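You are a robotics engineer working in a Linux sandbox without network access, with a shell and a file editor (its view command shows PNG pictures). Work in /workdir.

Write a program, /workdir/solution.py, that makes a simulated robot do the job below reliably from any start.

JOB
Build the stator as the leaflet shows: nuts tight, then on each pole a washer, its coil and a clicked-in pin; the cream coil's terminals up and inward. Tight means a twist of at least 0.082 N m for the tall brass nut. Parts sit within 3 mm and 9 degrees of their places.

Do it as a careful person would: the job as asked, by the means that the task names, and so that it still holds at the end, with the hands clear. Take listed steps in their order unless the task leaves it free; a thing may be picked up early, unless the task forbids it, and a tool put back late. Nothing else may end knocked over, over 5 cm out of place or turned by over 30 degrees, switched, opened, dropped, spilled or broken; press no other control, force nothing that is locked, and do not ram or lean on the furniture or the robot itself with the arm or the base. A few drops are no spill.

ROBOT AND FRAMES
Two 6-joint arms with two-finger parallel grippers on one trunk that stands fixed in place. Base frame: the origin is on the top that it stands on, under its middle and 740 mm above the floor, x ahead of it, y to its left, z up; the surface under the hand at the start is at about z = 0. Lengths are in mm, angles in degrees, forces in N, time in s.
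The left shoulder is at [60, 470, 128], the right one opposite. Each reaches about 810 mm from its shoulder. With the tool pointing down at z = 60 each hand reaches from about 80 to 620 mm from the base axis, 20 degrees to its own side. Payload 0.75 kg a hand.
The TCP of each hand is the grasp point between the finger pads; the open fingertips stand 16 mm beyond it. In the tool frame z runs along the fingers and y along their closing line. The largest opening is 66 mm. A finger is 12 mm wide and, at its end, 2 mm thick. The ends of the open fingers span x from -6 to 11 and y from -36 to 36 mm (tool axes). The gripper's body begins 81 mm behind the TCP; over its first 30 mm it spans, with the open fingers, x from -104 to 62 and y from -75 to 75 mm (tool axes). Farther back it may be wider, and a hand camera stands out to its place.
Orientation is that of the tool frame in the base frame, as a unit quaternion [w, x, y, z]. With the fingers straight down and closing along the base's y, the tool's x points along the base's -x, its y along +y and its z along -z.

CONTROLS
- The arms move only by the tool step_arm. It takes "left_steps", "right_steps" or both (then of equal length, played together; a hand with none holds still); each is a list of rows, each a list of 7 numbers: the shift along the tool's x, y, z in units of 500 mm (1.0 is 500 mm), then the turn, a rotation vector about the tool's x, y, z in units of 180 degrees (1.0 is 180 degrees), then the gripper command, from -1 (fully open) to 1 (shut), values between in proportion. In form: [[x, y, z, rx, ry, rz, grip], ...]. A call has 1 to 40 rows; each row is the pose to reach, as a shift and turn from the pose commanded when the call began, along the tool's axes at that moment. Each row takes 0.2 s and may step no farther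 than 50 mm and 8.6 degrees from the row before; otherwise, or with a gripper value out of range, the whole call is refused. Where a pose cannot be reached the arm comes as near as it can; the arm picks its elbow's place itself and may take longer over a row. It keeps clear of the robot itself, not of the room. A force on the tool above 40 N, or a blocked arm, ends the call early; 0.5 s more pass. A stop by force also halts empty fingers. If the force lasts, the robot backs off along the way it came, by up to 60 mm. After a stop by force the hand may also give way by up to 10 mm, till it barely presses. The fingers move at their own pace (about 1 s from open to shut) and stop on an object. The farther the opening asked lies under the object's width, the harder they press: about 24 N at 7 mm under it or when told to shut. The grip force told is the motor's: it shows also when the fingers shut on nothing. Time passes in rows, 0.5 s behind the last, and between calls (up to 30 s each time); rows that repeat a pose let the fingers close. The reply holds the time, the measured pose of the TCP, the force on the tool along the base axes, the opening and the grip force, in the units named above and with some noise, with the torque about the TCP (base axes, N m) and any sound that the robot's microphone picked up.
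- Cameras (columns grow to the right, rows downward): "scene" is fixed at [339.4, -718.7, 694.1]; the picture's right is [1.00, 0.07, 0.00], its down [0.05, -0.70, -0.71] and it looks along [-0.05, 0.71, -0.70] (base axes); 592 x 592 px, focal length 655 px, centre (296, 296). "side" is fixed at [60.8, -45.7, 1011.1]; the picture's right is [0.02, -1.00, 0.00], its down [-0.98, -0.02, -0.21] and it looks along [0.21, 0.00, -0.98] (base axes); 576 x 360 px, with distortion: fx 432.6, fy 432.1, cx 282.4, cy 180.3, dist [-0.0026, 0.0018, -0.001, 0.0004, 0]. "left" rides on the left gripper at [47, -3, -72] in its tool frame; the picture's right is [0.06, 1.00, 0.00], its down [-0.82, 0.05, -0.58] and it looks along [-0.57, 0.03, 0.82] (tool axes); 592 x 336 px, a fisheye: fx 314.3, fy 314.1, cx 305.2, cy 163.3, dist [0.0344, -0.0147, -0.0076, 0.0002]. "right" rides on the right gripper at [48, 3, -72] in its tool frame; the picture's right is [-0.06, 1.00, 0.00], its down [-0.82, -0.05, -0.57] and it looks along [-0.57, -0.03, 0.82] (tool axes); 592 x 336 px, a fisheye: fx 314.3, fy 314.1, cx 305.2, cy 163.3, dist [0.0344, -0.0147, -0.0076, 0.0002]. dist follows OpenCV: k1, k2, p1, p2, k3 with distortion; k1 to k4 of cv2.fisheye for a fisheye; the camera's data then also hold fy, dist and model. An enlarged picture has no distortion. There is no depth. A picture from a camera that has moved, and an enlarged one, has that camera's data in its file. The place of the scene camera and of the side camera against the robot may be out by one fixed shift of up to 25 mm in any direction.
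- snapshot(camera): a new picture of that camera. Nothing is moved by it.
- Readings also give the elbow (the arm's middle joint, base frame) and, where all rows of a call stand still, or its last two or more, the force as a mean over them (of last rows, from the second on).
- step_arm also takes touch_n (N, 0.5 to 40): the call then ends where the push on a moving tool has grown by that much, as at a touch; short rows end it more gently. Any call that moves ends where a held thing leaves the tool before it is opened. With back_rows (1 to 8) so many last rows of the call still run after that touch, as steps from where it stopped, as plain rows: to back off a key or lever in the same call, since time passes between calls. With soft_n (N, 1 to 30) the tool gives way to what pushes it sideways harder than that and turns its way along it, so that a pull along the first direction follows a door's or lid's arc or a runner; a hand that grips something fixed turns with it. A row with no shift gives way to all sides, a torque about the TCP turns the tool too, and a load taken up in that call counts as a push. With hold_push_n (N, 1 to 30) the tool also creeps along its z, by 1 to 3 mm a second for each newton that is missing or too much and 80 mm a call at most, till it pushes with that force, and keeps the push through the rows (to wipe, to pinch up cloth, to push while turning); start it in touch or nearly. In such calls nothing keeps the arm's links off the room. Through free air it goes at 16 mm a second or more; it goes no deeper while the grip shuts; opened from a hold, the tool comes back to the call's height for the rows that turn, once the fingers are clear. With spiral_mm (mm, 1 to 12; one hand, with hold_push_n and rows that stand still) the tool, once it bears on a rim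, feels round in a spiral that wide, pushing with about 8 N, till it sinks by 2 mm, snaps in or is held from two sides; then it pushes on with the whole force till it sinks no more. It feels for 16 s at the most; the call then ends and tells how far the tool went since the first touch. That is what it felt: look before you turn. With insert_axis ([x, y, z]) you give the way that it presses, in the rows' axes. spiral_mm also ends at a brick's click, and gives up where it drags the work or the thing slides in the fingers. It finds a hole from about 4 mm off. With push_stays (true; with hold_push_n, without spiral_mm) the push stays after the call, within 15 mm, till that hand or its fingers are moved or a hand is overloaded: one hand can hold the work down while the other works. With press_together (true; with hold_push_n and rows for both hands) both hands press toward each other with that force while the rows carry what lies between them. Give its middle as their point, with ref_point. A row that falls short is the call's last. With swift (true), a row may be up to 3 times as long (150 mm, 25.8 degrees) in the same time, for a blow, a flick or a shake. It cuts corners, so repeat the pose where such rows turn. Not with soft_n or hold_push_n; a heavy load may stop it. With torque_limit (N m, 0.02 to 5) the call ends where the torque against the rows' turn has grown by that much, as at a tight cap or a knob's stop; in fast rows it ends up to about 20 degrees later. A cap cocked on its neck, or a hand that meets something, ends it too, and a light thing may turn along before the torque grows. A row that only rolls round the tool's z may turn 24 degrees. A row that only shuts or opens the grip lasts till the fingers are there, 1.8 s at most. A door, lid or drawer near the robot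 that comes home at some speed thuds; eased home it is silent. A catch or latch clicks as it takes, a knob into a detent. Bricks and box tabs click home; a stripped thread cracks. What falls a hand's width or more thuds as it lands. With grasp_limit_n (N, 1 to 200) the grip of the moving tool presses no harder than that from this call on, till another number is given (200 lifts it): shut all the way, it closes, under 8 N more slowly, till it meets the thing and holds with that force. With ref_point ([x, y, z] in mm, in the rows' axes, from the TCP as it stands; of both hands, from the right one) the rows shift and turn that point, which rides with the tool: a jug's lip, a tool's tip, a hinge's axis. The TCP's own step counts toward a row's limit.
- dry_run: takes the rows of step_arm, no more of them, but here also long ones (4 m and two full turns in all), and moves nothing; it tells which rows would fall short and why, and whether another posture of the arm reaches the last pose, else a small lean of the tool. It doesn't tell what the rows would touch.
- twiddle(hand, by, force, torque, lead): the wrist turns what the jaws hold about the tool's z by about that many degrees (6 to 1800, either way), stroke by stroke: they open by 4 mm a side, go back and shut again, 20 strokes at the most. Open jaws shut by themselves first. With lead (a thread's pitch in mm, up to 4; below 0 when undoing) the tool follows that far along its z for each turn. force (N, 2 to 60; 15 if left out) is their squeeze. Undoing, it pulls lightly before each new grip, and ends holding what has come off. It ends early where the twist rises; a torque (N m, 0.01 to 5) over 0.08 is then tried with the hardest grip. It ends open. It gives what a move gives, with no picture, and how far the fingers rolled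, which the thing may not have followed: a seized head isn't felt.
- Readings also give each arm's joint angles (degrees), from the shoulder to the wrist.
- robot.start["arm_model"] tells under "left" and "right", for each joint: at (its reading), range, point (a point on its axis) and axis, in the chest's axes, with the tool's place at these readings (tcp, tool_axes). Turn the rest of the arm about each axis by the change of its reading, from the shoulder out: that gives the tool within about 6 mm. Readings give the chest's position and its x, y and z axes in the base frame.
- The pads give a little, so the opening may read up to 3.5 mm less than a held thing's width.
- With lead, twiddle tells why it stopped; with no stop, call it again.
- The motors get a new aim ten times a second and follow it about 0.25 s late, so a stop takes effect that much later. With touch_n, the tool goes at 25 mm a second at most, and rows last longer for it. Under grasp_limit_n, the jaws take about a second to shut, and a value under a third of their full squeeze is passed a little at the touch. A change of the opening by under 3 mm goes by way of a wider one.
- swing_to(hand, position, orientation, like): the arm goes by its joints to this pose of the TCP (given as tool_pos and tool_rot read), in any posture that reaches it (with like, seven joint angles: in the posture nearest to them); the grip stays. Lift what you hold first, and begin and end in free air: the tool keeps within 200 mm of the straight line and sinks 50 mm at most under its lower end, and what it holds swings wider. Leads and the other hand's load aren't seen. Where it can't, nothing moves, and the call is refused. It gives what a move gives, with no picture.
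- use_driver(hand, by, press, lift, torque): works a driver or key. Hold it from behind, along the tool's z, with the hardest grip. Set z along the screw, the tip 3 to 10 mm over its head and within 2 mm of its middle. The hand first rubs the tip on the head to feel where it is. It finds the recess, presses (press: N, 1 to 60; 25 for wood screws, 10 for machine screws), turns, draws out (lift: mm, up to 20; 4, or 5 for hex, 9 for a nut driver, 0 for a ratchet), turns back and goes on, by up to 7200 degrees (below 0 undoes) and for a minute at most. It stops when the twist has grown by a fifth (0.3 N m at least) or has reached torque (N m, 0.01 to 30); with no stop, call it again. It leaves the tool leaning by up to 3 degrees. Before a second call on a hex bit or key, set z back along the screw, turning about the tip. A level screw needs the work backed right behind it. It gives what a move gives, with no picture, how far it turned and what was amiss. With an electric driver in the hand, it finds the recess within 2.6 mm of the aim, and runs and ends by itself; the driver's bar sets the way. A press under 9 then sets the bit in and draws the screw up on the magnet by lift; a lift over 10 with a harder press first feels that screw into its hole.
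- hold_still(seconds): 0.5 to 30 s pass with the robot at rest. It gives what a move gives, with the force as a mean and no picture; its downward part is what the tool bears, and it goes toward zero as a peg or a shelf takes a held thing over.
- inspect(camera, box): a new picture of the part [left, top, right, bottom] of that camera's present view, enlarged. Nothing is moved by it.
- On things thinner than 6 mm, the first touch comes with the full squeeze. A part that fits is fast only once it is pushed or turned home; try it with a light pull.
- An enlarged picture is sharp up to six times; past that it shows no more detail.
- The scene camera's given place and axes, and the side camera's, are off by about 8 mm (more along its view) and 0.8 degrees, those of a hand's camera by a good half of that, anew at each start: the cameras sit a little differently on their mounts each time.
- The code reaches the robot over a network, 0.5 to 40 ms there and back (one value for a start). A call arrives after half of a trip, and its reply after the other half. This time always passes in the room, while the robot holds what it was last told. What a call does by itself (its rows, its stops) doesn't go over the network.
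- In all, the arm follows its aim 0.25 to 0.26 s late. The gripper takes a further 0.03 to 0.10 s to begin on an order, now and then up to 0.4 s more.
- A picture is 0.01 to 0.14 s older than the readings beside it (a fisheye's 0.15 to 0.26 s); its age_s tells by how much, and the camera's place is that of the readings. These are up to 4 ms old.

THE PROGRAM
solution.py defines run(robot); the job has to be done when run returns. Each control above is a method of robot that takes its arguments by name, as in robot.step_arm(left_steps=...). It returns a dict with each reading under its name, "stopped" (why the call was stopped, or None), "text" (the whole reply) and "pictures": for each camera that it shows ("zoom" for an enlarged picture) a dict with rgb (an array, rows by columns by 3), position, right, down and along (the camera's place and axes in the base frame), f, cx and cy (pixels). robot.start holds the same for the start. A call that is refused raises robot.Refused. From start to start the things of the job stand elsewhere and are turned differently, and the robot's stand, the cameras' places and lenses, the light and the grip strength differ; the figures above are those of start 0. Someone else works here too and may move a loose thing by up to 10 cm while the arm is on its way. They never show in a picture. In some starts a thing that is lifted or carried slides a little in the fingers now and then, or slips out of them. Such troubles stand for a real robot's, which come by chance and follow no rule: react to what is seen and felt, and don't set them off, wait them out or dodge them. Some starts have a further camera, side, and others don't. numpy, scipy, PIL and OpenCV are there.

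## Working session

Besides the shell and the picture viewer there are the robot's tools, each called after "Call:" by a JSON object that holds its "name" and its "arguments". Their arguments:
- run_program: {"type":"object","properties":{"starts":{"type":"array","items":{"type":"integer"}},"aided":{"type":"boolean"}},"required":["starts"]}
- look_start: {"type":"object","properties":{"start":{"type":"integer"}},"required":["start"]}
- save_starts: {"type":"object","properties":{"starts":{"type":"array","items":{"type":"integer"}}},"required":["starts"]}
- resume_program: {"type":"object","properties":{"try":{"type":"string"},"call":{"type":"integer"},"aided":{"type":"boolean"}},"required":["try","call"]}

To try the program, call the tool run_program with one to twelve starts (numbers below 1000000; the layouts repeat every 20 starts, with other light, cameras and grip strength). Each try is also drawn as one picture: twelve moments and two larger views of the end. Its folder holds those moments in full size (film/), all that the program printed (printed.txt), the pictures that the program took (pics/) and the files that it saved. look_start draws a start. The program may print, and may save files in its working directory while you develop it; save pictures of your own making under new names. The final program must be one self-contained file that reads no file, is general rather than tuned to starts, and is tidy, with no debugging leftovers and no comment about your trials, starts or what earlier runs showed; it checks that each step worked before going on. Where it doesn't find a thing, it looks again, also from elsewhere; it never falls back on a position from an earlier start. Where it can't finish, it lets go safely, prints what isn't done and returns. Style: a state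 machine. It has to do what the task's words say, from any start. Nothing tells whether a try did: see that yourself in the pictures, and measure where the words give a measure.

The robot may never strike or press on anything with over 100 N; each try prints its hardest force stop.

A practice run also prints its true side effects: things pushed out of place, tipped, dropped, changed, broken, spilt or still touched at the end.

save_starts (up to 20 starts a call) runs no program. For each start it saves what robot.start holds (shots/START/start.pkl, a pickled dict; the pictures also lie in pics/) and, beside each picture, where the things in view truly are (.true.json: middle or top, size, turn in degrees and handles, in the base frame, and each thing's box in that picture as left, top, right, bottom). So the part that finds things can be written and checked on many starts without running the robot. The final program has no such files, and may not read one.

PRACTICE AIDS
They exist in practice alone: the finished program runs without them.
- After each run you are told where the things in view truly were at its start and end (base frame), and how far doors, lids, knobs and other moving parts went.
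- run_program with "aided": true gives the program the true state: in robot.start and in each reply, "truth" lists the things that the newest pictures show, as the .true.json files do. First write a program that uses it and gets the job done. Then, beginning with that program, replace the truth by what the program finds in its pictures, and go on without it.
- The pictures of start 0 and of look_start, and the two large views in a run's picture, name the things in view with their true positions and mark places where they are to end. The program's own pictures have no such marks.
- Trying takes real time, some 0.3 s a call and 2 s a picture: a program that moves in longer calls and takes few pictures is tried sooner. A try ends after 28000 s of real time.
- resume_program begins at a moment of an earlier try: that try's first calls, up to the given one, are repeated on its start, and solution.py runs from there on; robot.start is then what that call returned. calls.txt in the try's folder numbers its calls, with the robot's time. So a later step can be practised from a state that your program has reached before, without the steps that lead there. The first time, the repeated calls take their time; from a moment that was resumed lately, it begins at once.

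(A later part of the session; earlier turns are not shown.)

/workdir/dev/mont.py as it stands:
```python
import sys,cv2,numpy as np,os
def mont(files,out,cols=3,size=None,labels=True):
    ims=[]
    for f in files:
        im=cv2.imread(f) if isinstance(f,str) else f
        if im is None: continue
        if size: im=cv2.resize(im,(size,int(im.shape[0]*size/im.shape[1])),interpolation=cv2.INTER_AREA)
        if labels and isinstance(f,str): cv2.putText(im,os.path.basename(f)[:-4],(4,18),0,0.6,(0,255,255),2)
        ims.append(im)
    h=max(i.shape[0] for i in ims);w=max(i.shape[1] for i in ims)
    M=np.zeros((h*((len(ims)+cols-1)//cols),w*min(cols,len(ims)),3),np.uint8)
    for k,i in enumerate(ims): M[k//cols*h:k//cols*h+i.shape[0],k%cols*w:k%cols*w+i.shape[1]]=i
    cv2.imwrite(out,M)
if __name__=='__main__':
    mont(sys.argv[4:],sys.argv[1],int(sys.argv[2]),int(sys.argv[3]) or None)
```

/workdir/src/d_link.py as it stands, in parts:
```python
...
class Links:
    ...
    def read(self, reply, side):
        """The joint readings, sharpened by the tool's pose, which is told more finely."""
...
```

```bash
cd /workdir; cat src/e_parts.py src/f_arm.py
```

```text
# ---------------------------------------------------------------------------------------------
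# The kit. The fixture's frame lies on the table under the hub, with the SOURCE mark towards -x.
# ---------------------------------------------------------------------------------------------

PLATE_Z, BOSS_Z, CORE_Z, HUB_Z, STUD_Z, DOWEL_Z = 26.0, 42.0, 54.0, 55.4, 63.5, 34.0
POLE_Z = (BOSS_Z + CORE_Z) / 2
POLE_ROOT, POLE_TIP, PIN_RADIUS, STUD_RADIUS, DOWEL_RADIUS = 28.0, 62.0, 55.44, 21.5, 62.2
POLES, STUDS = (180, 108, -108, 36, -36), (72, -72)
WASHER_T, COIL_T, PIN_HEAD, PIN_SHANK = 1.6, 19.5, 10.8, 11.2
SIDEWAYS = turn(x=90) @ turn(y=90)


def fixture_shape():
    shape = Shape(1.5)
    shape.loft(circle(72.3, n=120), [(PLATE_Z - 3.45, 0), (PLATE_Z, 0)], creases=[0, 1])
    for angle in (72, 144, -72, -144):
        shape.mark(spun(oblong(2.84, 8.28, 2.83, 6) + [63.13, 0], angle), PLATE_Z, 1)
    shape.loft(circle(25.93, n=64), [(PLATE_Z, 0), (BOSS_Z, 0)], creases=[None, 1])
    shape.loft(circle(12.63, n=48), [(BOSS_Z, 0), (HUB_Z - 1.9, 0), (HUB_Z, 1.58)], creases=[None, 0, 1])
    shape.mark(circle(8.93, n=48), HUB_Z, 0)
    for sign in (1, -1):
        stud, dowel = turn(z=sign * STUDS[0]) @ shift(STUD_RADIUS), shift(DOWEL_RADIUS, 14 * sign)
        shape.loft(circle(2.5, n=24), [(BOSS_Z, 0), (STUD_Z - 1, 0), (STUD_Z, 1)], stud, creases=[None, 0, 1])
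        shape.loft(circle(2, n=24), [(PLATE_Z, 0), (DOWEL_Z - 1, 0), (DOWEL_Z, 1)], dowel, creases=[1, 0, 1])
        shape.solid(circle(2.5), BOSS_Z, STUD_Z, stud)
        shape.solid(circle(2), PLATE_Z, DOWEL_Z, dowel)
    shape.loft(oblong(60.1, 82), [(0, 0), (4.8, 0), (5.8, 1)], creases=[0, 0, 0], sides=False)
    shape.solid(circle(72.3, n=120), PLATE_Z - 3.45, PLATE_Z)
    shape.solid(circle(25.9), PLATE_Z, BOSS_Z)
    shape.solid(circle(12.6), BOSS_Z, HUB_Z - 1)
    shape.solid(oblong(60.1, 82), 0, 5.8)
    return shape


def core_shape():
    """The white dot lies towards -x."""
    shape = Shape(1.2)
    pole = np.array([[POLE_ROOT, -9.55], [POLE_TIP - 1.6, -9.55], [POLE_TIP, -7.95], [POLE_TIP, 7.95],
                     [POLE_TIP - 1.6, 9.55], [POLE_ROOT, 9.55], [POLE_ROOT, POLE_ROOT * np.tan(36 * RAD)]])
    outline = np.vstack([spun(pole, 180 + 72 * k) for k in range(5)])
    shape.loft(outline, [(-6, 0), (6, 0)])
    shape.loft(circle(12.86, n=48), [(-6, 0), (6, 0)], hole=True)
    for face in (EYE, turn(x=180)):
        for angle in POLES:
            shape.mark(spun(circle(2.1, PIN_RADIUS, n=24), angle), 6, 1, face)
        for angle in STUDS:
            shape.mark(spun(circle(2.77, STUD_RADIUS, n=24), angle), 6, 1, face)
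    shape.mark(circle(3.45, -STUD_RADIUS, n=24), 6, -1)
    shape.solid(outline, -6, 6, holes=[circle(12.86)])
    return shape


def nut_shape():
    """Two of its flats look along x."""
    shape = Shape(0.5)
    outline = spun(circle(6 / np.cos(30 * RAD), n=6), 30)
    shape.loft(outline, [(-6, 0), (6, 0)])
    for face in (EYE, turn(x=180)):
        shape.mark(circle(2.8), 6, 1, face)
    shape.solid(outline, -6, 6)
    return shape


def washer_shape():
    """Its opening looks along x, as a coil's does."""
    shape = Shape(0.8)
    outline, bore, half = oblong(17.5, 13.3, 3.8, 6), oblong(10.54, 7.02), WASHER_T / 2
    shape.loft(outline, [(-half, 0), (half, 0)], SIDEWAYS, sides=False)
    shape.loft(bore, [(-half, 0), (half, 0)], SIDEWAYS, hole=True, sides=False)
    shape.solid(outline, -half, half, SIDEWAYS, [bore])
    return shape


def coil_shape(terminals=False):
    """The cream coil carries its terminals on a tab that stands up from its flange at -x."""
    shape = Shape(0.8)
    half, bore = COIL_T / 2, oblong(10.5, 7.05)
    flange = oblong(18.5, 14.5, 6.4, 6) if terminals else oblong(19, 14.9, 5.8, 6)
    winding = oblong(18, 14.1, 7, 6)
    for tab, side in ((False, SIDEWAYS), (terminals, turn(z=180) @ SIDEWAYS)):
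        outline = flange
        if tab:
            outline = np.insert(flange, 7, [[11.8, 14.6], [8, 21.5], [-8, 21.5], [-11.8, 14.6]], axis=0)
        shape.loft(outline, [(half - 1.5, 0.45), (half - 1.05, 0), (half - 0.45, 0), (half, 0.45)], side,
                   creases=[0, 0, 0, 0], sides=False)
        shape.mark(bore, half, 0, side)
        shape.solid(outline, half - 1.5, half, side, [bore])
    shape.loft(winding, [(1.5 - half, 0), (half - 1.5, 0)], SIDEWAYS, sides=False)
    shape.solid(winding, 1.5 - half, half - 1.5, SIDEWAYS, [bore])
    return shape


def pin_shape():
    """Its origin is where head and shank meet."""
    shape = Shape(0.4)
    shape.loft(circle(6, n=48), [(0, 0), (PIN_HEAD - 1, 0), (PIN_HEAD, 1)])
    shape.loft(circle(2), [(-PIN_SHANK, 0), (0, 0)], creases=[0, None])
    shape.solid(circle(6), 0, PIN_HEAD - 0.7)
    shape.solid(circle(2), 0.5 - PIN_SHANK, 0)
    return shape


def pickup_shape():
    """Its origin is under its foot, which is long in y."""
    shape = Shape(0.7)
    foot, body = oblong(6.5, 19, 4.1, 2), oblong(6.2, 8.8, 1, 3)
    shape.loft(foot, [(0, 0), (2.5, 0)], sides=False)
    for sign in (1, -1):
        shape.mark(circle(2.3, 0, 14 * sign), 2.5, 1)
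    shape.loft(body, [(2.5, 0), (26.1, 0), (26.73, 0.27), (27, 0.9)], creases=[1, 0, 0, 0])
    for side in (EYE, turn(z=180)):
        shape.mark(circle(2.9, 0, 17.5), 6.4, -1, side @ SIDEWAYS)
    shape.solid(foot, 0, 2.5)
    shape.solid(body, 2.5, 26.6)
    return shape


# ---------------------------------------------------------------------------------------------
# One arm: moves that allow for its soft, sticky joints, and pictures from its hand.
# ---------------------------------------------------------------------------------------------

STIFFNESS = np.array([0.75, 4.6, 3.96, 0.18, 0.65, 0.18])  # N m for a degree
DROOP = np.array([0, 0.18, 0.09, 1.0, 0.55, 0])  # degrees for a N m of the arm's own weight
FRICTION = np.array([0.15, 1.1, 0.45, 0.2, 0.22, 0.22])  # degrees that an order leads a moving joint
RIPPLE = np.array([0.1, 0.15, 0.2, 0.13, 0.15, 0.13])  # degrees by which that lead varies
JOINT_SETS = np.array(list(itertools.product((0, 1), repeat=6)), float)
ROW_UNITS = np.repeat([500.0, 180.0], 3)
FINGER_X, FINGER_Z, OPEN = 3.0, 15.0, 66.0


def finger_corners(width, back=-60.0):
    """Corners of both fingers in the tool's frame, from their tips back to z = back."""
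    tip = np.array([[-2, 0, FINGER_Z], [8, 0, FINGER_Z], [8, 1.6, FINGER_Z], [-2, 1.6, FINGER_Z]])
    slope = np.array([[-0.37, 0.1, -1], [0.2, 0.1, -1], [0.2, 0.44, -1], [-0.37, 0.44, -1]])
    corners = np.vstack([tip, tip + slope * (FINGER_Z - back)]) + [0, width / 2, 0]
    return corners, corners * [1, -1, 1]


class Arm:
    def __init__(self, robot, side):
        self.robot, self.side, self.links = robot, side, Links(robot.start, side)
        self.note(robot.start)
        self.lens = View(robot.start["pictures"][side])
        self.told_mount = inv(self.links.tool(self.q)) @ self.lens.pose
        self.offset, self.mount = np.zeros(6), self.told_mount
        self.order, self.in_step, self.opening = self.q.copy(), False, OPEN
        self.bias, self.weight = np.zeros(6), 0.0

    def note(self, reply):
        self.q = self.links.read(reply, self.side)
        self.width = reply[self.side + "_grip_width"]
        self.force = np.array(reply[self.side + "_force"])
        self.stopped, self.text = reply["stopped"], reply["text"]

    def pose(self, q=None):
        return self.links.tool((self.q if q is None else q) + self.offset)

    def solve(self, pose):
        q, spare = self.links.solve(pose)
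        return q - self.offset, spare

    def rest_order(self, q):
        """The order that holds the joints at q in the middle of their friction."""
        axes, places, pose = self.links.chain(q)
        masses = [((places[1] + places[2]) / 2, 0.8, 2), ((places[2] + places[3]) / 2, 0.75, 3),
                  (carry(pose, (-12, 0, -125)), 0.95, 6)]
        own = sum((axes * np.cross(at - places, UP)).sum(1) * (np.arange(6) < n) * kg for at, kg, n in masses)
        load = (axes * np.cross(pose[:3, 3] - places, UP)).sum(1) * self.weight
        return q + own * 9.81e-3 * DROOP + load * 1e-3 / STIFFNESS

    def play(self, orders, **options):
        """Sends joint orders, one a row, with more rows put in where a step would be too long."""
        fine = [self.order]
        for order in orders:
            step = gap(self.links.tool(fine[-1]), self.links.tool(order))
            count = int(max(norm(step[:3]) / 46, norm(step[3:]) / 8)) + 1
            fine += list(np.linspace(fine[-1], order, count + 1)[1:])
        poses = self.links.tool(np.array(fine))
        first = 0
        while first < len(fine) - 1:
            rows = []
            for pose in poses[first + 1:first + 41]:
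                rows.append(np.r_[gap(poses[first], pose) / ROW_UNITS, 1 - self.opening / (OPEN / 2)].tolist())
                if np.abs(rows[-1][:6]).max() > 0.9 or norm(rows[-1][3:6]) > 0.9:
                    break
            first += len(rows)
            self.note(self.robot.step_arm(**{self.side + "_steps": rows}, **options))
            self.order = fine[first]
            if self.stopped:
                self.lose_step()
                return False
        return True

    def lose_step(self):
        """After a move that the robot ended or made by itself, its standing order is only a guess."""
        self.order, self.in_step = self.rest_order(self.q), False

    def regain_step(self):
        """In free air: gives the robot an absolute order, on which later rows can build."""
        order = self.rest_order(self.q)
        pose = self.links.tool(order)
        self.note(self.robot.swing_to(
            hand=self.side, position=pose[:3, 3].tolist(), like=np.insert(order, 2, 0).tolist(),
            orientation=np.roll(Rotation.from_matrix(pose[:3, :3]).as_quat(), 1).tolist()))
        self.order, self.in_step = order, True

    def follow(self, path, rest=True, **options):
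        """Leads the joints along a path of readings, a row for each, and lets them come to rest."""
        path = np.array(path)
        ways = np.tanh(np.diff(path, axis=0, prepend=[self.q]) / 0.03)
        orders = [self.rest_order(q) + FRICTION * way for q, way in zip(path, ways)]
        self.bias = np.zeros(6)
        if rest:
            orders += [orders[-1]] * 2 + [orders[-1] - 0.6 * FRICTION * ways[-1]]
        return self.play(orders, **options)

    def line(self, goal, pace=20.0, **options):
        """A straight move of the tool, by `pace` mm a row."""
        start = self.pose()
        step = gap(start, goal)
        count = int(max(norm(step[:3]) / pace, norm(step[3:]) / min(6, pace / 2))) + 1
        poses = np.array([start @ nudge(step * k / count) for k in range(1, count + 1)])
        return self.follow(self.solve(poses)[0], **options)

    def miss(self, goal, point, slack, axes):
        """How far a point of the tool is off its goal, in units of slack, and its slope by the joints."""
        pose = self.pose()
        slope = self.links.jacobian(self.q + self.offset)
        slope[:3] += np.cross(slope[3:].T, pose[:3, :3] @ point).T * RAD
        miss = np.r_[carry(goal, point) - carry(pose, point), pose[:3, :3] @ gap(pose, goal)[3:]]
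        weigh = np.kron(np.eye(2), axes.T) / np.array(slack)[:, None]
        return weigh @ miss, weigh @ slope

    def settle(self, goal, point=(0, 0, 0), slack=(0.5, 0.5, 0.5, 1, 1, 1), axes=np.eye(3), rounds=10):
        """Small corrections, each by the joints that make it most surely; True once within slack."""
        for _ in range(rounds):
            miss, slope = self.miss(goal, point, slack, axes)
            if norm(miss) < 1:
                break
            slopes = slope * JOINT_SETS[:, None]
            normal = slopes.transpose(0, 2, 1) @ slopes + 0.1 * np.eye(6)
            steps = np.linalg.solve(normal, (miss @ slopes)[..., None])[..., 0]
            lead = (self.order - self.rest_order(self.q) - self.bias) * np.sign(steps) / FRICTION
            doubt = np.minimum(RIPPLE, 0.6 * np.abs(steps)) ** 2 + (0.6 * RIPPLE) ** 2 * (lead < 0.8) * JOINT_SETS
            cost = norm(steps @ slope.T - miss) ** 2 + doubt @ (slope ** 2).sum(0)
            step = steps[1 + cost[1:].argmin()]
            before, way = self.q, np.sign(step)
            order = self.rest_order(before + step) + self.bias + FRICTION * way
            if not self.play([order] * 3):
                return False
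            edge = order - self.rest_order(self.q) - FRICTION * way
            self.bias = np.where(way != 0, edge, self.bias)
        self.play([self.rest_order(self.q) + self.bias])
        return norm(self.miss(goal, point, slack, axes)[0]) < 1.5

    def fingers(self, opening, **options):
        self.opening = float(np.clip(opening, 0, OPEN))
        self.play([self.order] * 2, **options)

    def look(self, points=None):
        """A picture from the hand: the whole view, or enlarged on these points of the room."""
        pose = self.pose() @ self.mount
        if points is None:
            picture = self.robot.snapshot(camera=self.side)["pictures"][self.side]
        else:
            pixels = self.lens.project(carry(inv(pose), points))
            side = int(np.clip(np.ptp(pixels, axis=0).max(), 56, self.lens.size.min()))
            corner = np.clip((pixels.min(0) + pixels.max(0) - side) / 2, 0, self.lens.size - side).astype(int)
            box = np.r_[corner, corner + side].tolist()
            picture = self.robot.inspect(camera=self.side, box=box)["pictures"]["zoom"]
        view = View(picture)
        view.pose, view.q = pose, self.q
        self.mask_fingers(view)
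        return view

    def mask_fingers(self, view, margin=0.6):
        mask = np.zeros(view.rgb.shape[:2], np.uint8)
        for corners in finger_corners(self.width):
            rim = np.linspace(corners[:4], corners[4:], 25)
            rim = carry(inv(self.mount), np.linspace(rim, np.roll(rim, 1, 1), 4).reshape(-1, 3))
            pixels = np.clip(view.project(rim[rim[:, 2] > 8]), -20000, 20000)
            cv2.fillConvexPoly(mask, cv2.convexHull(np.round(pixels).astype(np.int32)), 1)
        view.free = cv2.distanceTransform(1 - mask, cv2.DIST_L2, 3) > 1.5 + margin * view.f[0] / 90
```

```bash
cd /workdir; cat src/g_room.py src/h_sight.py dev/harness.py dev/mk.sh
```

```text
# ---------------------------------------------------------------------------------------------
# What stands in the way, and moves that keep clear of it.
# ---------------------------------------------------------------------------------------------

class Stuck(Exception):
    """A step cannot go on as planned."""


class Block:
    """A box about a pose, with its upright edges rounded by radius."""

    def __init__(self, pose, half, radius=0.0):
        self.pose, self.half, self.radius = pose, np.array(half, float), radius

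    def moved(self, pose):
        return Block(pose @ self.pose, self.half, self.radius)

    def distance(self, points):
        out = np.abs((points - self.pose[:3, 3]) @ self.pose[:3, :3]) - self.half
        x, y, z = out[..., 0] + self.radius, out[..., 1] + self.radius, out[..., 2]
        flat = np.hypot(np.maximum(x, 0), np.maximum(y, 0)) + np.minimum(np.maximum(x, y), 0) - self.radius
        return np.hypot(np.maximum(flat, 0), np.maximum(z, 0)) + np.minimum(np.maximum(flat, z), 0)

    def corners(self, n=2):
        return carry(self.pose, lattice(*(np.linspace(-h, h, n) for h in self.half)))


def lattice(*axes):
    return np.array(list(itertools.product(*axes)), float)


def post(radius, low, high, x=0.0, y=0.0):
    return Block(shift(x, y, (low + high) / 2), (radius, radius, (high - low) / 2), radius)


TRUNK = [post(51, 0, 58), post(37, 0, 108), Block(shift(0, 0, 100) @ turn(y=-22) @ shift(z=300), (23, 23, 300), 23)]
FIXTURE_BLOCKS = [Block(shift(z=5), (60, 82, 5)), post(72.3, 0, PLATE_Z), post(26, 0, BOSS_Z), post(12.7, 0, HUB_Z)]
FIXTURE_BLOCKS += [post(2.5, 0, STUD_Z, STUD_RADIUS).moved(turn(z=angle)) for angle in STUDS]

# The hand behind its fingers, as balls: x, y, z in the tool's frame, and radius.
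HAND_BALLS = np.vstack([lattice((-14, 14), np.linspace(-63, 63, 7), [-95], [17]),
                        lattice((-90, -68, -46), (-18, 18), (-112, -136), [19]),
                        lattice([0], [0], (-125, -160, -200), [42]),
                        [[52, 0, -80, 13], [32, 0, -88, 10]]])


def finger_points(width):
    points = []
    for corners in finger_corners(width, -70):
        rings = corners[:4] + (corners[4:] - corners[:4]) * np.array([0, 5, 11, 19, 29, 42, 58, 75])[:, None, None] / 85
        points += [rings, (rings[:, ::2] + rings[:, 1::2]) / 2]
    return np.vstack([p.reshape(-1, 3) for p in points])


def clearance(points, blocks, radii=0.0):
    """For each set of points (sets x points x 3), the least distance to any block, up to 60 mm."""
    least = np.full(len(points), 60.0)
    middle = points.mean(1)
    extent = (norm(points - middle[:, None]) + radii).max(1)
    for block in blocks:
        near = np.flatnonzero(block.distance(middle) - extent < least)
        if len(near):
            least[near] = np.minimum(least[near], (block.distance(points[near]) - radii).min(1))
    return least


def placed(poses, points):
    return points @ poses[:, :3, :3].transpose(0, 2, 1) + poses[:, None, :3, 3]


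def body_room(arm, q, blocks):
    """Room left round the hand's body and the forearm, for a stack of joint readings."""
    _, places, poses = arm.links.chain(q + arm.offset)
    forearm = places[:, 2, None] + (places[:, 3] - places[:, 2])[:, None] * np.linspace(0, 0.85, 6)[:, None]
    points = np.concatenate([placed(poses, HAND_BALLS[:, :3]), forearm], 1)
    radii = np.r_[HAND_BALLS[:, 3], np.full(6, 38.0)]
    own_base = post(85, 0, 175, *arm.links.shoulder[:2])
    return np.minimum.reduce([clearance(points, blocks, radii), (points[..., 2] - radii).min(1),
                              clearance(points[:, :len(HAND_BALLS)], [own_base], HAND_BALLS[:, 3])])


def free_room(arm, q, blocks, load=None):
    """Room left round the whole hand, with the points of a load, in free air."""
    points = finger_points(arm.width if load is not None else OPEN)
    points = placed(arm.pose(q), points if load is None else np.vstack([points, load]))
    own_base = post(105, 0, 30, *arm.links.shoulder[:2])
    return np.minimum.reduce([clearance(points, blocks + [own_base]), points[..., 2].min(1), body_room(arm, q, blocks)])


def reachable(arm, poses, spare=1.0):
    """Joint readings for a stack of poses, and which of them the arm can take."""
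    q, left = arm.solve(poses)
    return q, (left > spare) & (arm.links.slack(q) > 3.5) & (q[..., 4] > 12)


def travel(arm, goal, blocks, load=None, gentle=False):
    """Goes by the joints to these readings, over raised stations where the direct way is too close."""
    if not arm.in_step:
        arm.regain_step()
    ends = np.array([arm.q, goal])
    routes = [route for route in detours(arm, ends) if arm.links.slack(np.array(route)).min() > 0]
    start_room, goal_room = free_room(arm, ends, blocks, load)
    best = None
    for route in routes:
        path = np.vstack([eased(arm, a, b, gentle) for a, b in zip(route, route[1:])])
        tips = arm.pose(np.vstack([arm.q, path]))[:, :3, 3]
        gone = np.cumsum(norm(np.diff(tips, axis=0)))
        wanted = np.minimum.reduce([start_room - 4 + 0.1 * gone, goal_room - 4 + 0.1 * (gone[-1] - gone), 0 * gone + 25])
        spare = (free_room(arm, path, blocks, load) - wanted).min()
        if best is None or spare > best[0]:
            best = spare, path
        if spare >= 0:
            break
    if best is None or best[0] < -12:
        raise Stuck("no free way")
    if not arm.follow(best[1]):
        raise Stuck(f"the {arm.side} arm was stopped on its way")


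def detours(arm, ends):
    def raised(q, height):
        pose = arm.pose(q)
        back = unit((arm.links.shoulder - pose[:3, 3]) * [1, 1, 0])
        for pull in (0, 0.3, 0.7, 1.2):
            q, ok = reachable(arm, shift(*height * (UP + pull * back)) @ pose)
            if ok:
                break
        return q if ok else None

    yield list(ends)
    for heights in ((40, 0), (0, 40), (40, 40), (90, 40), (40, 90), (90, 90), (160, 160)):
        stations = [raised(q, height) for q, height in zip(ends, heights) if height]
        if all(q is not None for q in stations):
            yield [ends[0], *stations, ends[1]]
    folded = [np.r_[q[0], 5, 80, 0, 85, q[5]] for q in ends]
    for height in (40, 90):
        stations = [raised(q, height) for q in ends]
        yield [q for q in (ends[0], stations[0], *folded, stations[1], ends[1]) if q is not None]


def eased(arm, a, b, gentle):
    """Rows from a to b that gather and lose speed over two rows each."""
    poses = arm.links.tool(np.linspace(a, b, 13))
    steps = np.abs(np.array([gap(p, n) for p, n in zip(poses, poses[1:])]))
    count = 12 * max(norm(steps[:, :3]).max() / 42, norm(steps[:, 3:]).max() / 7.6) * (1.6 if gentle else 1)
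    count = int(count + 2.5)
    speed = np.minimum(np.minimum(np.arange(count), np.arange(count)[::-1]) + 1, 3)
    return a + (b - a) * (np.cumsum(speed) / speed.sum())[:, None]


def viewpoints(arm, target, distances, blocks, tilts=(0, 15, 30, 45), load=None, margin=25):
    """Joint readings from which the hand camera has a point in its free field; also the camera's poses."""
    sight = unit(np.array([-np.sin(19 * RAD), 0, np.cos(19 * RAD)]))
    leans = [EYE] + [turn(z=way) @ turn(y=tilt) @ turn(z=-way) for tilt in tilts if tilt for way in range(0, 360, 45)]
    poses = np.array([shift(*target) @ lean @ turn(z=yaw) @ turn(y=180) @ shift(*-(arm.mount[:3, 3] + far * sight))
                      for lean in leans for yaw in range(0, 360, 30) for far in distances])
    q, ok = reachable(arm, poses, 4)
    q = q[ok]
    q = q[free_room(arm, q, blocks, load) > margin] if len(q) else q
    return q, arm.pose(q) @ arm.mount


def effort(arm, q):
    """About how many seconds a move to these readings takes."""
    return np.abs((q - arm.q) / [22, 22, 25, 38, 38, 38]).max(-1)


# ---------------------------------------------------------------------------------------------
# Locating shapes, and learning from the fixture how the joints and cameras are off.
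# ---------------------------------------------------------------------------------------------

def locate(view, shape, guesses, cov, reach=0.0, blockers=()):
    """The best fit near any of these poses in the room; reach: how far sideways it may lie, in mm."""
    back = inv(view.pose)
    blockers = [(other, back @ place) for other, place in blockers]
    starts = [(back @ guess, 0) for guess in guesses]
    if reach:
        starts = sorted((slide(view, shape, pose, reach, blockers) for pose, _ in starts), key=lambda s: -s[1])[:3]
    best = Fit(starts[0][0])
    for pose, _ in starts:
        fit = refine(view, shape, search(view, shape, pose, cov, blockers), cov, blockers, prior=pose)
        best = fit if fit.quality > best.quality else best
    best.pose = view.pose @ best.pose
    return best


class Calibration:
    """For each arm six joint offsets and its camera's move on the mount; then the fixture's x, y and yaw."""

    def __init__(self, arms, guess):
        self.arms, self.sightings = arms, []
        self.prior = np.r_[np.zeros(24), guess, 0]
        self.width = np.r_[np.tile([1.2, 0.6, 0.6, 3.5, 2.5, 3.5, 5, 5, 5, 0.5, 0.5, 0.5], 2), 80, 80, 6]
        self.values, self.cov = self.prior.copy(), np.diag(self.width ** 2)

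    def fixture(self, values=None):
        x, y, yaw = (self.values if values is None else values)[24:]
        return shift(x, y) @ turn(z=yaw)

    def expected(self, values, arm, q):
        """The fixture as the camera should see it at these readings."""
        own = values[12 * self.arms.index(arm):][:12]
        return inv(arm.links.tool(q + own[:6]) @ arm.told_mount @ nudge(own[6:])) @ self.fixture(values)

    def slope(self, arm, q):
        pose, slope = self.expected(self.values, arm, q), np.zeros((6, 27))
        for k in [*range(12 * self.arms.index(arm), 12 * self.arms.index(arm) + 12), 24, 25, 26]:
            slope[:, k] = gap(pose, self.expected(self.values + 1e-3 * np.eye(27)[k], arm, q)) / 1e-3
        return slope

    def doubt(self, arm, q):
        slope = self.slope(arm, q)
        return slope @ self.cov @ slope.T + spread(0.3, 0.2)

    def add(self, arm, view, fit):
        noise = np.linalg.inv(fit.info + 1e-4 * np.eye(6)) + spread(0.25, 0.18)
        self.sightings.append((arm, view.q, inv(view.pose) @ fit.pose, np.linalg.inv(noise)))
        for k in range(4):
            normal, pull = np.diag(self.width ** -2.0), (self.prior - self.values) / self.width ** 2
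            for seer, q, pose, weight in self.sightings:
                miss, slope = gap(self.expected(self.values, seer, q), pose), self.slope(seer, q)
                weight = weight / (1 + miss @ weight @ miss / 30 * (k > 1))
                normal, pull = normal + slope.T @ weight @ slope, pull + slope.T @ weight @ miss
            self.cov = np.linalg.inv(normal)
            self.values = self.values + self.cov @ pull
        for seer, own in zip(self.arms, self.values[:24].reshape(2, 12)):
            seer.offset, seer.mount = own[:6], seer.told_mount @ nudge(own[6:])

    def sight(self, arm, shape):
        """Takes a picture of the fixture and learns from it; tells whether it was found."""
        fixture, doubt = self.fixture(), self.doubt(arm, arm.q)
        loose = np.sqrt(np.diag(doubt))
        view = arm.look(fixture[:3, 3] + lattice(*[(-95 - 2 * loose[0], 95 + 2 * loose[0])] * 2, [20]))
        if loose[:3].max() > 2.5:
            yaws = np.arange(-2, 3) * 0.9 * loose[5] if loose[5] > 2 else [0]
            cov = spread(3, (loose[3], loose[4], 2)) + spread((0, 0, min(loose[:3].max(), 10)), 0, inv(fixture) @ view.pose)
            fit = locate(view, shape, [fixture @ turn(z=yaw) for yaw in yaws], cov, min(3 * loose[:3].max(), 170))
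        else:
            fit = locate(view, shape, [fixture], 3 * doubt + spread(0.5, 0.3))
        if fit.quality > 0.6:
            self.add(arm, view, fit)
        return fit.quality > 0.6, view


import pickle,time,os,glob
np.set_printoptions(precision=2, suppress=True, linewidth=200)
class Spy:
    """dev only: counts calls, logs replies"""
    def __init__(s,robot,n=0): s.r=robot;s.start=robot.start;s.Refused=robot.Refused;s.n=n;s.last=robot.start;s.truth=robot.start.get('truth');s.calls=[]
    def __getattr__(s,name):
        if name.startswith('__'): raise AttributeError(name)
        f=getattr(s.r,name)
        def g(**k):
            s.n+=1
            r=f(**k)
            if 'time' in r: s.last=r
            if r.get('truth'): s.truth=r['truth']
            s.calls.append((s.n,name,{a:b for a,b in k.items()},{a:b for a,b in r.items() if a not in('pictures',)}))
            return r
        return g
NV=[0]
def keep(view,name,**k):
    NV[0]+=1
    d=dict(view.__dict__,slopes={},maps={},**k);pickle.dump(d,open('%s.pkl'%name,'wb'))
def show(arm,tag,goal=None):
    print(tag,'t%.1f'%arm.robot.last['time'],'#%d'%arm.robot.n,gap(goal,arm.pose()) if goal is not None else arm.pose()[:3,3],'F',arm.force,'w',arm.width,'g',arm.robot.last[arm.side+'_grasp_force'],arm.stopped or '')
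def park(arm,blocks=()):
    travel(arm,arm.solve(shift(280,arm.links.shoulder[1],270)@turn(y=180))[0],list(blocks))
def calibrate(robot,arms):
    cal=Calibration(arms,(320,-20));shape=fixture_shape()
    wall=[Block(shift(420,0,0)@turn(y=25)@shift(50,0,170),(50,400,170)),Block(shift(300,0,30),(400,400,45))]+TRUNK
    for a in arms: park(a,wall[1:]*0)
    for a in arms:
        seen=[]
        for k in range(5):
            q,cams=viewpoints(a,cal.fixture()[:3,3]+[0,0,30],[340] if not cal.sightings else [250] if not seen else [220],wall,(0,15,30,40))
            if not seen: i=(cams[:,2,2]*0+a.pose(q)[:,2,2]+np.abs(q[:,5]+90)/300).argmin()
            else:
                far=np.min([norm((q-p)[:,3:]*[1.5,1.5,0.6]) for p in seen],0);i=(far-8*effort(a,q)).argmax()
            travel(a,q[i],wall);t0=time.process_time();ok,view=cal.sight(a,shape);seen.append(q[i]);keep(view,'cal_%s%d'%(a.side[0],k))
            print('cal',a.side,q[i].round(),ok,cal.values[24:],np.sqrt(np.diag(cal.doubt(a,a.q))),'%.1f'%(time.process_time()-t0))
        park(a,wall)
    print(cal.values)
    return cal
cd /workdir; (echo "import copy, itertools"; cat src/[a-h]_*.py dev/harness.py "$@") > solution.py
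```

View /workdir/start0/pics/000_scene.png

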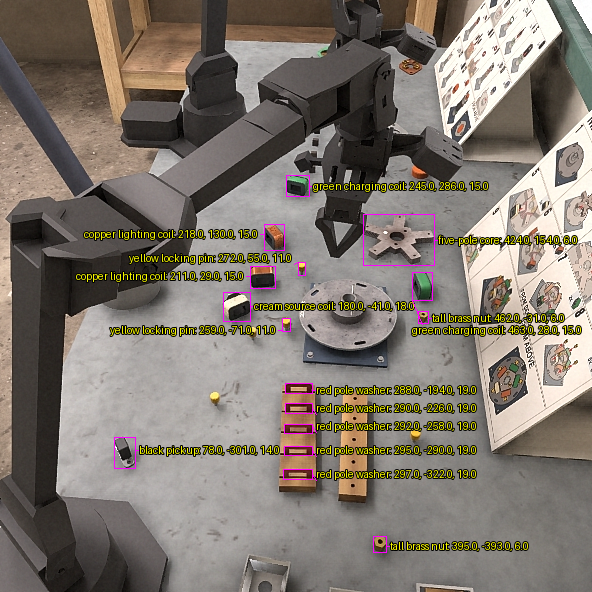

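```bash
cd /workdir; ls runs runs/005_start0 runs/008_start0 runs/007_start0 shots/1 shots/1/pics pics; cat dev/exp_settle.py dev/lib.py; python3 - <<'E'
import json,glob
f=glob.glob('/workdir/shots/0/pics/*scene*.true.json')[0]
print(open(f).read()[:2500])
E
```

```text
pics:
a.png
ab.png
b.png
bad5.png
bad6.png
bad7.png
c.png
leaf.png
m0.png
m12.png
m18.png
m6.png

runs:
002_start0
003_start0
004_start0
005_start0
006_start0
006_start1
006_start10
006_start4
007_start0
007_start2
007_start3
007_start5
007_start6
007_start7
008_start0
008_start7

runs/005_start0:
c0.pkl
c0.png
c1.pkl
c1.png
c2.pkl
c2.png
c3.pkl
c3.png
c4.pkl
c4.png
c5.pkl
c5.png
calls.txt
f0.pkl
f0.png
f3.pkl
f3.png
f4.pkl
f4.png
f5.pkl
f5.png
f6.pkl
f6.png
f7.pkl
f7.png
film
film.png
g0.pkl
g0.png
g1.pkl
g1.png
g2.pkl
g2.png
k0.pkl
k0.png
k1.pkl
k1.png
k2.pkl
k2.png
k3.pkl
k3.png
n0.pkl
n0.png
n1.pkl
n1.png
o0.pkl
o0.png
o1.pkl
o1.png
p0.pkl
p0.png
p1.pkl
p1.png
pics
printed.txt
r0.pkl
r0.png
r1.pkl
r1.png
r2.pkl
r2.png
r3.pkl
r3.png
solution.py
w0.pkl
w0.png
w1.pkl
w1.png
w2.pkl
w2.png
w3.pkl
w3.png

runs/007_start0:
calls.txt
film
film.png
fits.pkl
l00.pkl
l00.png
l01.pkl
l01.png
l02.pkl
l02.png
l03.pkl
l03.png
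l04.pkl
l04.png
l05.pkl
l05.png
l06.pkl
l06.png
l07.pkl
l07.png
l08.pkl
l08.png
l09.pkl
l09.png
l10.pkl
l10.png
l11.pkl
l11.png
l12.pkl
l12.png
l13.pkl
l13.png
l14.pkl
l14.png
l15.pkl
l15.png
l16.pkl
l16.png
l17.pkl
l17.png
l18.pkl
l18.png
l19.pkl
l19.png
log.pkl
m00.pkl
m00.png
m01.pkl
m01.png
m02.pkl
m02.png
m03.pkl
m03.png
m04.pkl
m04.png
m05.pkl
m05.png
m06.pkl
m06.png
m07.pkl
m07.png
m08.pkl
m08.png
m09.pkl
m09.png
m10.pkl
m10.png
m11.pkl
m11.png
m12.pkl
m12.png
m13.pkl
m13.png
m14.pkl
m14.png
m15.pkl
m15.png
m16.pkl
m16.png
m17.pkl
m17.png
m18.pkl
m18.png
m19.pkl
m19.png
m20.pkl
m20.png
m21.pkl
m21.png
pics
printed.txt
r00.pkl
r00.png
r01.pkl
r01.png
r02.pkl
r02.png
r03.pkl
r03.png
r04.pkl
r04.png
r05.pkl
r05.png
r06.pkl
r06.png
r07.pkl
r07.png
r08.pkl
r08.png
r09.pkl
r09.png
r10.pkl
r10.png
r11.pkl
r11.png
r12.pkl
r12.png
r13.pkl
r13.png
r14.pkl
r14.png
r15.pkl
r15.png
r16.pkl
r16.png
r17.pkl
r17.png
r18.pkl
r18.png
r19.pkl
r19.png
sideA.pkl
sideA.png
sideAz.pkl
sideAz.png
sideB.pkl
sideB.png
sideBz.pkl
sideBz.png
sideC.pkl
sideC.png
sideCz.pkl
sideCz.png
solution.py
start.pkl

runs/008_start0:
cal_l0.pkl
cal_l1.pkl
cal_l2.pkl
cal_l3.pkl
cal_l4.pkl
cal_r0.pkl
cal_r1.pkl
cal_r2.pkl
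cal_r3.pkl
cal_r4.pkl
calls.pkl
calls.txt
film
film.png
pics
printed.txt
solution.py

shots/1:
pics
start.pkl

shots/1/pics:
000_left.json
000_left.png
000_left.true.json
000_right.json
000_right.png
000_right.true.json
000_scene.json
000_scene.png
000_scene.true.json
000_side.json
000_side.png
000_side.true.json
def run(robot):
    robot=Spy(robot)
    arms=[Arm(robot,'right'),Arm(robot,'left')]
    cal=calibrate(robot,arms);F=cal.fixture();A=arms[0]
    blocks=TRUNK+[b.moved(F) for b in FIXTURE_BLOCKS]
    rng=np.random.default_rng(0);out=[]
    for k in range(14):
        T=F@shift(*rng.uniform(-50,20,2),110)@turn(z=rng.uniform(0,110))@turn(y=180)@turn(y=rng.uniform(-15,0))
        q,ok=reachable(A,np.array([T,shift(z=40)@T]))
        if not ok.all(): continue
        if k%2==0: travel(A,q[1],blocks);A.line(T,10)
        else: travel(A,q[0],blocks)
        e0=gap(T,A.pose());n=robot.n
        ok=A.settle(T,(3,0,10));e1=gap(T@shift(3,0,10),A.pose()@shift(3,0,10));n=robot.n-n
        A.note(robot.hold_still(seconds=3));e2=gap(T@shift(3,0,10),A.pose()@shift(3,0,10))
        print(e0,n,ok,e1,e2[:3])
    A.fingers(0)
    T=F@shift(0,0,HUB_Z+15)@turn(z=55)@turn(y=180)@shift(-3,0,-15)
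    travel(A,A.solve(shift(z=30)@T)[0],blocks);A.line(T,10);A.settle(T)
    A.line(shift(z=-22)@T,3);show(A,'in',T);rec=[];c0=A.order.copy()
    for d in ([0,0,-1],):
        for j,steps in ((1,(1,2,3,4,0)),(0,(1,2,4,0,-2,-4,0)),(2,(1,2,3,0,-1,0)),(3,(3,6,0,-6,0)),(4,(2,4,0,-4,0))):
            for s in steps:
                A.play([c0+s*np.eye(6)[j]+np.eye(6)[1]*2*(j!=1)]*5);l=robot.last
                tau=A.links.jacobian(A.q).T@np.r_[A.force/1000/RAD,l['right_moment']]
                print(j,s,A.order-A.rest_order(A.q),tau,A.force,A.stopped or '')
    A.play([c0]*2);A.line(shift(z=30)@T,10)
    pickle.dump(robot.calls,open('calls.pkl','wb'))
import itertools,copy,pickle,glob,os,sys,time
for f in ('a_geom','b_shape','c_view','d_link','e_parts','f_arm','g_room','h_sight'): exec(open(f'/workdir/src/{f}.py').read())
exec(open('/workdir/dev/models0.py').read())
sys.path.insert(0,'/workdir/dev')
from mont import mont
np.set_printoptions(precision=2,suppress=True,linewidth=200)
def load(f):
    d=pickle.load(open(f if f.endswith('.pkl') else f+'.pkl','rb'));v=View(d['pic']);v.d=d;v.name=os.path.basename(f)
    if 'side' in d:
        q=d['last'][d['side']+'_tool_rot'];v.tool=frame(Rotation.from_quat(np.roll(q,-1)).as_matrix(),d['last'][d['side']+'_tool_pos'])
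        v.w=d['last'][d['side']+'_grip_width']
    return v
def darkmask(v):
    g=cv2.GaussianBlur(v.rgb.max(2),(0,0),1.5)<62
    n,l,st,_=cv2.connectedComponentsWithStats(g.astype(np.uint8))
    m=np.isin(l,[i for i in range(1,n) if st[i,4]>2500 and (st[i,0]==0 or st[i,0]+st[i,2]==v.size[0])])
    v.free=~(cv2.dilate(m.astype(np.uint8),np.ones((9,9)))>0)
def draw(v,items,txt='',im=None):
    im=v.rgb[:,:,::-1].copy() if im is None else im
    for it in items:
        o=Outline(v,it[0],it[1],it[2] if len(it)>2 else (),most=1500)
        if len(o.rows)<1: continue
        m,c=o.nearest_edges(2)
        for p,ok in zip(o.pixels,(np.abs(m)<1.2)&(c>0.2)): cv2.circle(im,tuple((p*8).astype(int)),6,(0,255,0) if ok else (0,0,255),-1,cv2.LINE_AA,3)
    cv2.putText(im,txt,(4,18),0,0.6,(0,255,255),2)
    return im
def bundle(mk,P,views,poses,free,it=8,blockers=None,prior=1.0,hold=0.02,maker=None):
    P=dict(P);P0=dict(P);poses=list(poses)
    for k in range(it):
        reach=[8,6,5,4,3,2,2,2,2,2][min(k,9)] if it>4 else 2
        sh=mk(P);D=[]
        for n in free:
            for e in (1e-6,-1e-6,1e-8):
                Q=dict(P);Q[n]+=e;sq=mk(Q,False).samples
                if len(sq)==len(sh.samples): break
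            dd=(sq[:,:3]-sh.samples[:,:3])/e;dd[np.abs(dd).max(1)>200]=0;D.append(dd)
        D=np.stack(D,-1);sh.samples=np.c_[sh.samples,np.arange(len(sh.samples))]
        n=len(free);N=n+6*len(views);Js=[];ms=[];cs=[]
        for i,v in enumerate(views):
            o=Outline(v,sh,poses[i],blockers(poses[i]) if blockers else (),most=1500);m,c=o.nearest_edges(reach)
            sl=np.einsum('ni,nij->nj',o.normals,o.change);J=np.zeros((len(m),N))
            J[:,:n]=np.einsum('ni,nij->nj',sl[:,:3],D[o.rows[:,14].astype(int)]);J[:,n+6*i:n+6*i+6]=sl
            Js.append(J);ms.append(m);cs.append(c)
        J=np.vstack(Js);m=np.concatenate(ms);c=np.concatenate(cs);x=np.zeros(N)
        S=np.diag(np.r_[np.full(n,prior),np.tile(np.broadcast_to(hold,6),len(views))])
        for _ in range(4):
            w=c/(1+((m-J@x)/(0.4*reach))**2)**2
            H=J.T*w@J+S;x=np.linalg.solve(H,J.T@(w*m))
        for j,nm in enumerate(free):P[nm]+=x[j]
        poses=[p@nudge(x[n+6*i:n+6*i+6]) for i,p in enumerate(poses)]
    sd=np.sqrt(np.diag(np.linalg.inv(H))[:n])
    print(' '.join('%s=%.2f(%.2f)'%(k,P[k],s) for k,s in zip(free,sd)),'rms',np.sqrt((w*m*m).sum()/w.sum()))
    return P,poses
def locate(v,sh,world,reach=30,yaws=(0,),cov=None):
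    best=None
    for a in yaws:
        T=inv(v.pose)@world@turn(z=a)
        T,sc=slide(v,sh,T,reach)
        C=spread(3,3)+spread((0,0,8),0,inv(T)) if cov is None else cov
        T=search(v,sh,T,C);f=refine(v,sh,T,C*4)
        if best is None or f.quality>best.quality:best=f
    return best
{"time_s": 0.0, "things": [{"name": "five-pole core", "centre": [424.0, 154.0, 6.0], "size": [123.0, 117.0, 12.0], "yaw": -114.0, "tilt": 0, "foot_top_z": [0.0, 12.0], "box": [363, 214, 434, 265]}, {"name": "red pole washer", "centre": [288.0, -194.0, 19.0], "size": [2.0, 35.0, 27.0], "yaw": -86.0, "tilt": 0, "foot_top_z": [5.0, 32.0], "box": [285, 383, 312, 393]}, {"name": "cream source coil", "centre": [180.0, -41.0, 18.0], "size": [22.0, 37.0, 36.0], "yaw": -53.0, "tilt": 0, "foot_top_z": [0.0, 36.0], "box": [223, 292, 250, 321]}, {"name": "red pole washer", "centre": [290.0, -226.0, 19.0], "size": [2.0, 35.0, 27.0], "yaw": -86.0, "tilt": 0, "foot_top_z": [5.0, 32.0], "box": [285, 403, 312, 413]}, {"name": "copper lighting coil", "centre": [218.0, 130.0, 15.0], "size": [19.0, 38.0, 30.0], "yaw": 35.0, "tilt": 0, "foot_top_z": [0.0, 30.0], "box": [264, 224, 284, 250]}, {"name": "red pole washer", "centre": [292.0, -258.0, 19.0], "size": [2.0, 35.0, 27.0], "yaw": -86.0, "tilt": 0, "foot_top_z": [5.0, 32.0], "box": [284, 424, 312, 433]}, {"name": "green charging coil", "centre": [245.0, 286.0, 15.0], "size": [19.0, 38.0, 30.0], "yaw": 74.0, "tilt": 0, "foot_top_z": [0.0, 30.0], "box": [286, 175, 309, 196]}, {"name": "red pole washer", "centre": [295.0, -290.0, 19.0], "size": [2.0, 35.0, 27.0], "yaw": -86.0, "tilt": 0, "foot_top_z": [5.0, 32.0], "box": [284, 446, 312, 455]}, {"name": "green charging coil", "centre": [463.0, 28.0, 15.0], "size": [19.0, 38.0, 30.0], "yaw": 13.0, "tilt":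 0, "foot_top_z": [0.0, 30.0], "box": [412, 272, 432, 300]}, {"name": "red pole washer", "centre": [297.0, -322.0, 19.0], "size": [2.0, 35.0, 27.0], "yaw": -86.0, "tilt": 0, "foot_top_z": [5.0, 32.0], "box": [283, 469, 312, 479]}, {"name": "copper lighting coil", "centre": [211.0, 29.0, 15.0], "size": [19.0, 38.0, 30.0], "yaw": -79.0, "tilt": 0, "foot_top_z": [0.0, 30.0], "box": [250, 266, 275, 288]}, {"name": "black pickup", "centre": [78.0, -301.0, 14.0], "size": [38.0, 13.0, 27.0], "yaw": 126.0, "tilt": 0, "foot_top_z": [0.0, 27.0], "box": [114, 437, 135, 468]}, {"name": "tall brass nut", "centre": [462.0, -31.0, 6.0], "size": [12.0, 14.0, 12.0], "yaw": 74.0, "tilt": 0, "foot_top_z": [0.0, 12.0], "box": [418, 311, 428, 323]}, {"name": "tall brass nut", "centre": [395.0, -393.0, 6.0], "size": [12.0, 14.0, 12.0], "yaw": 136.0, "tilt": 0, "foot_top_z": [0.0, 12.0], "box": [373, 536, 386, 552]}, {"name": "yellow locking pin", "centre": [259.0, -71.0, 11.0], "size": [12.0, 12.0, 
```

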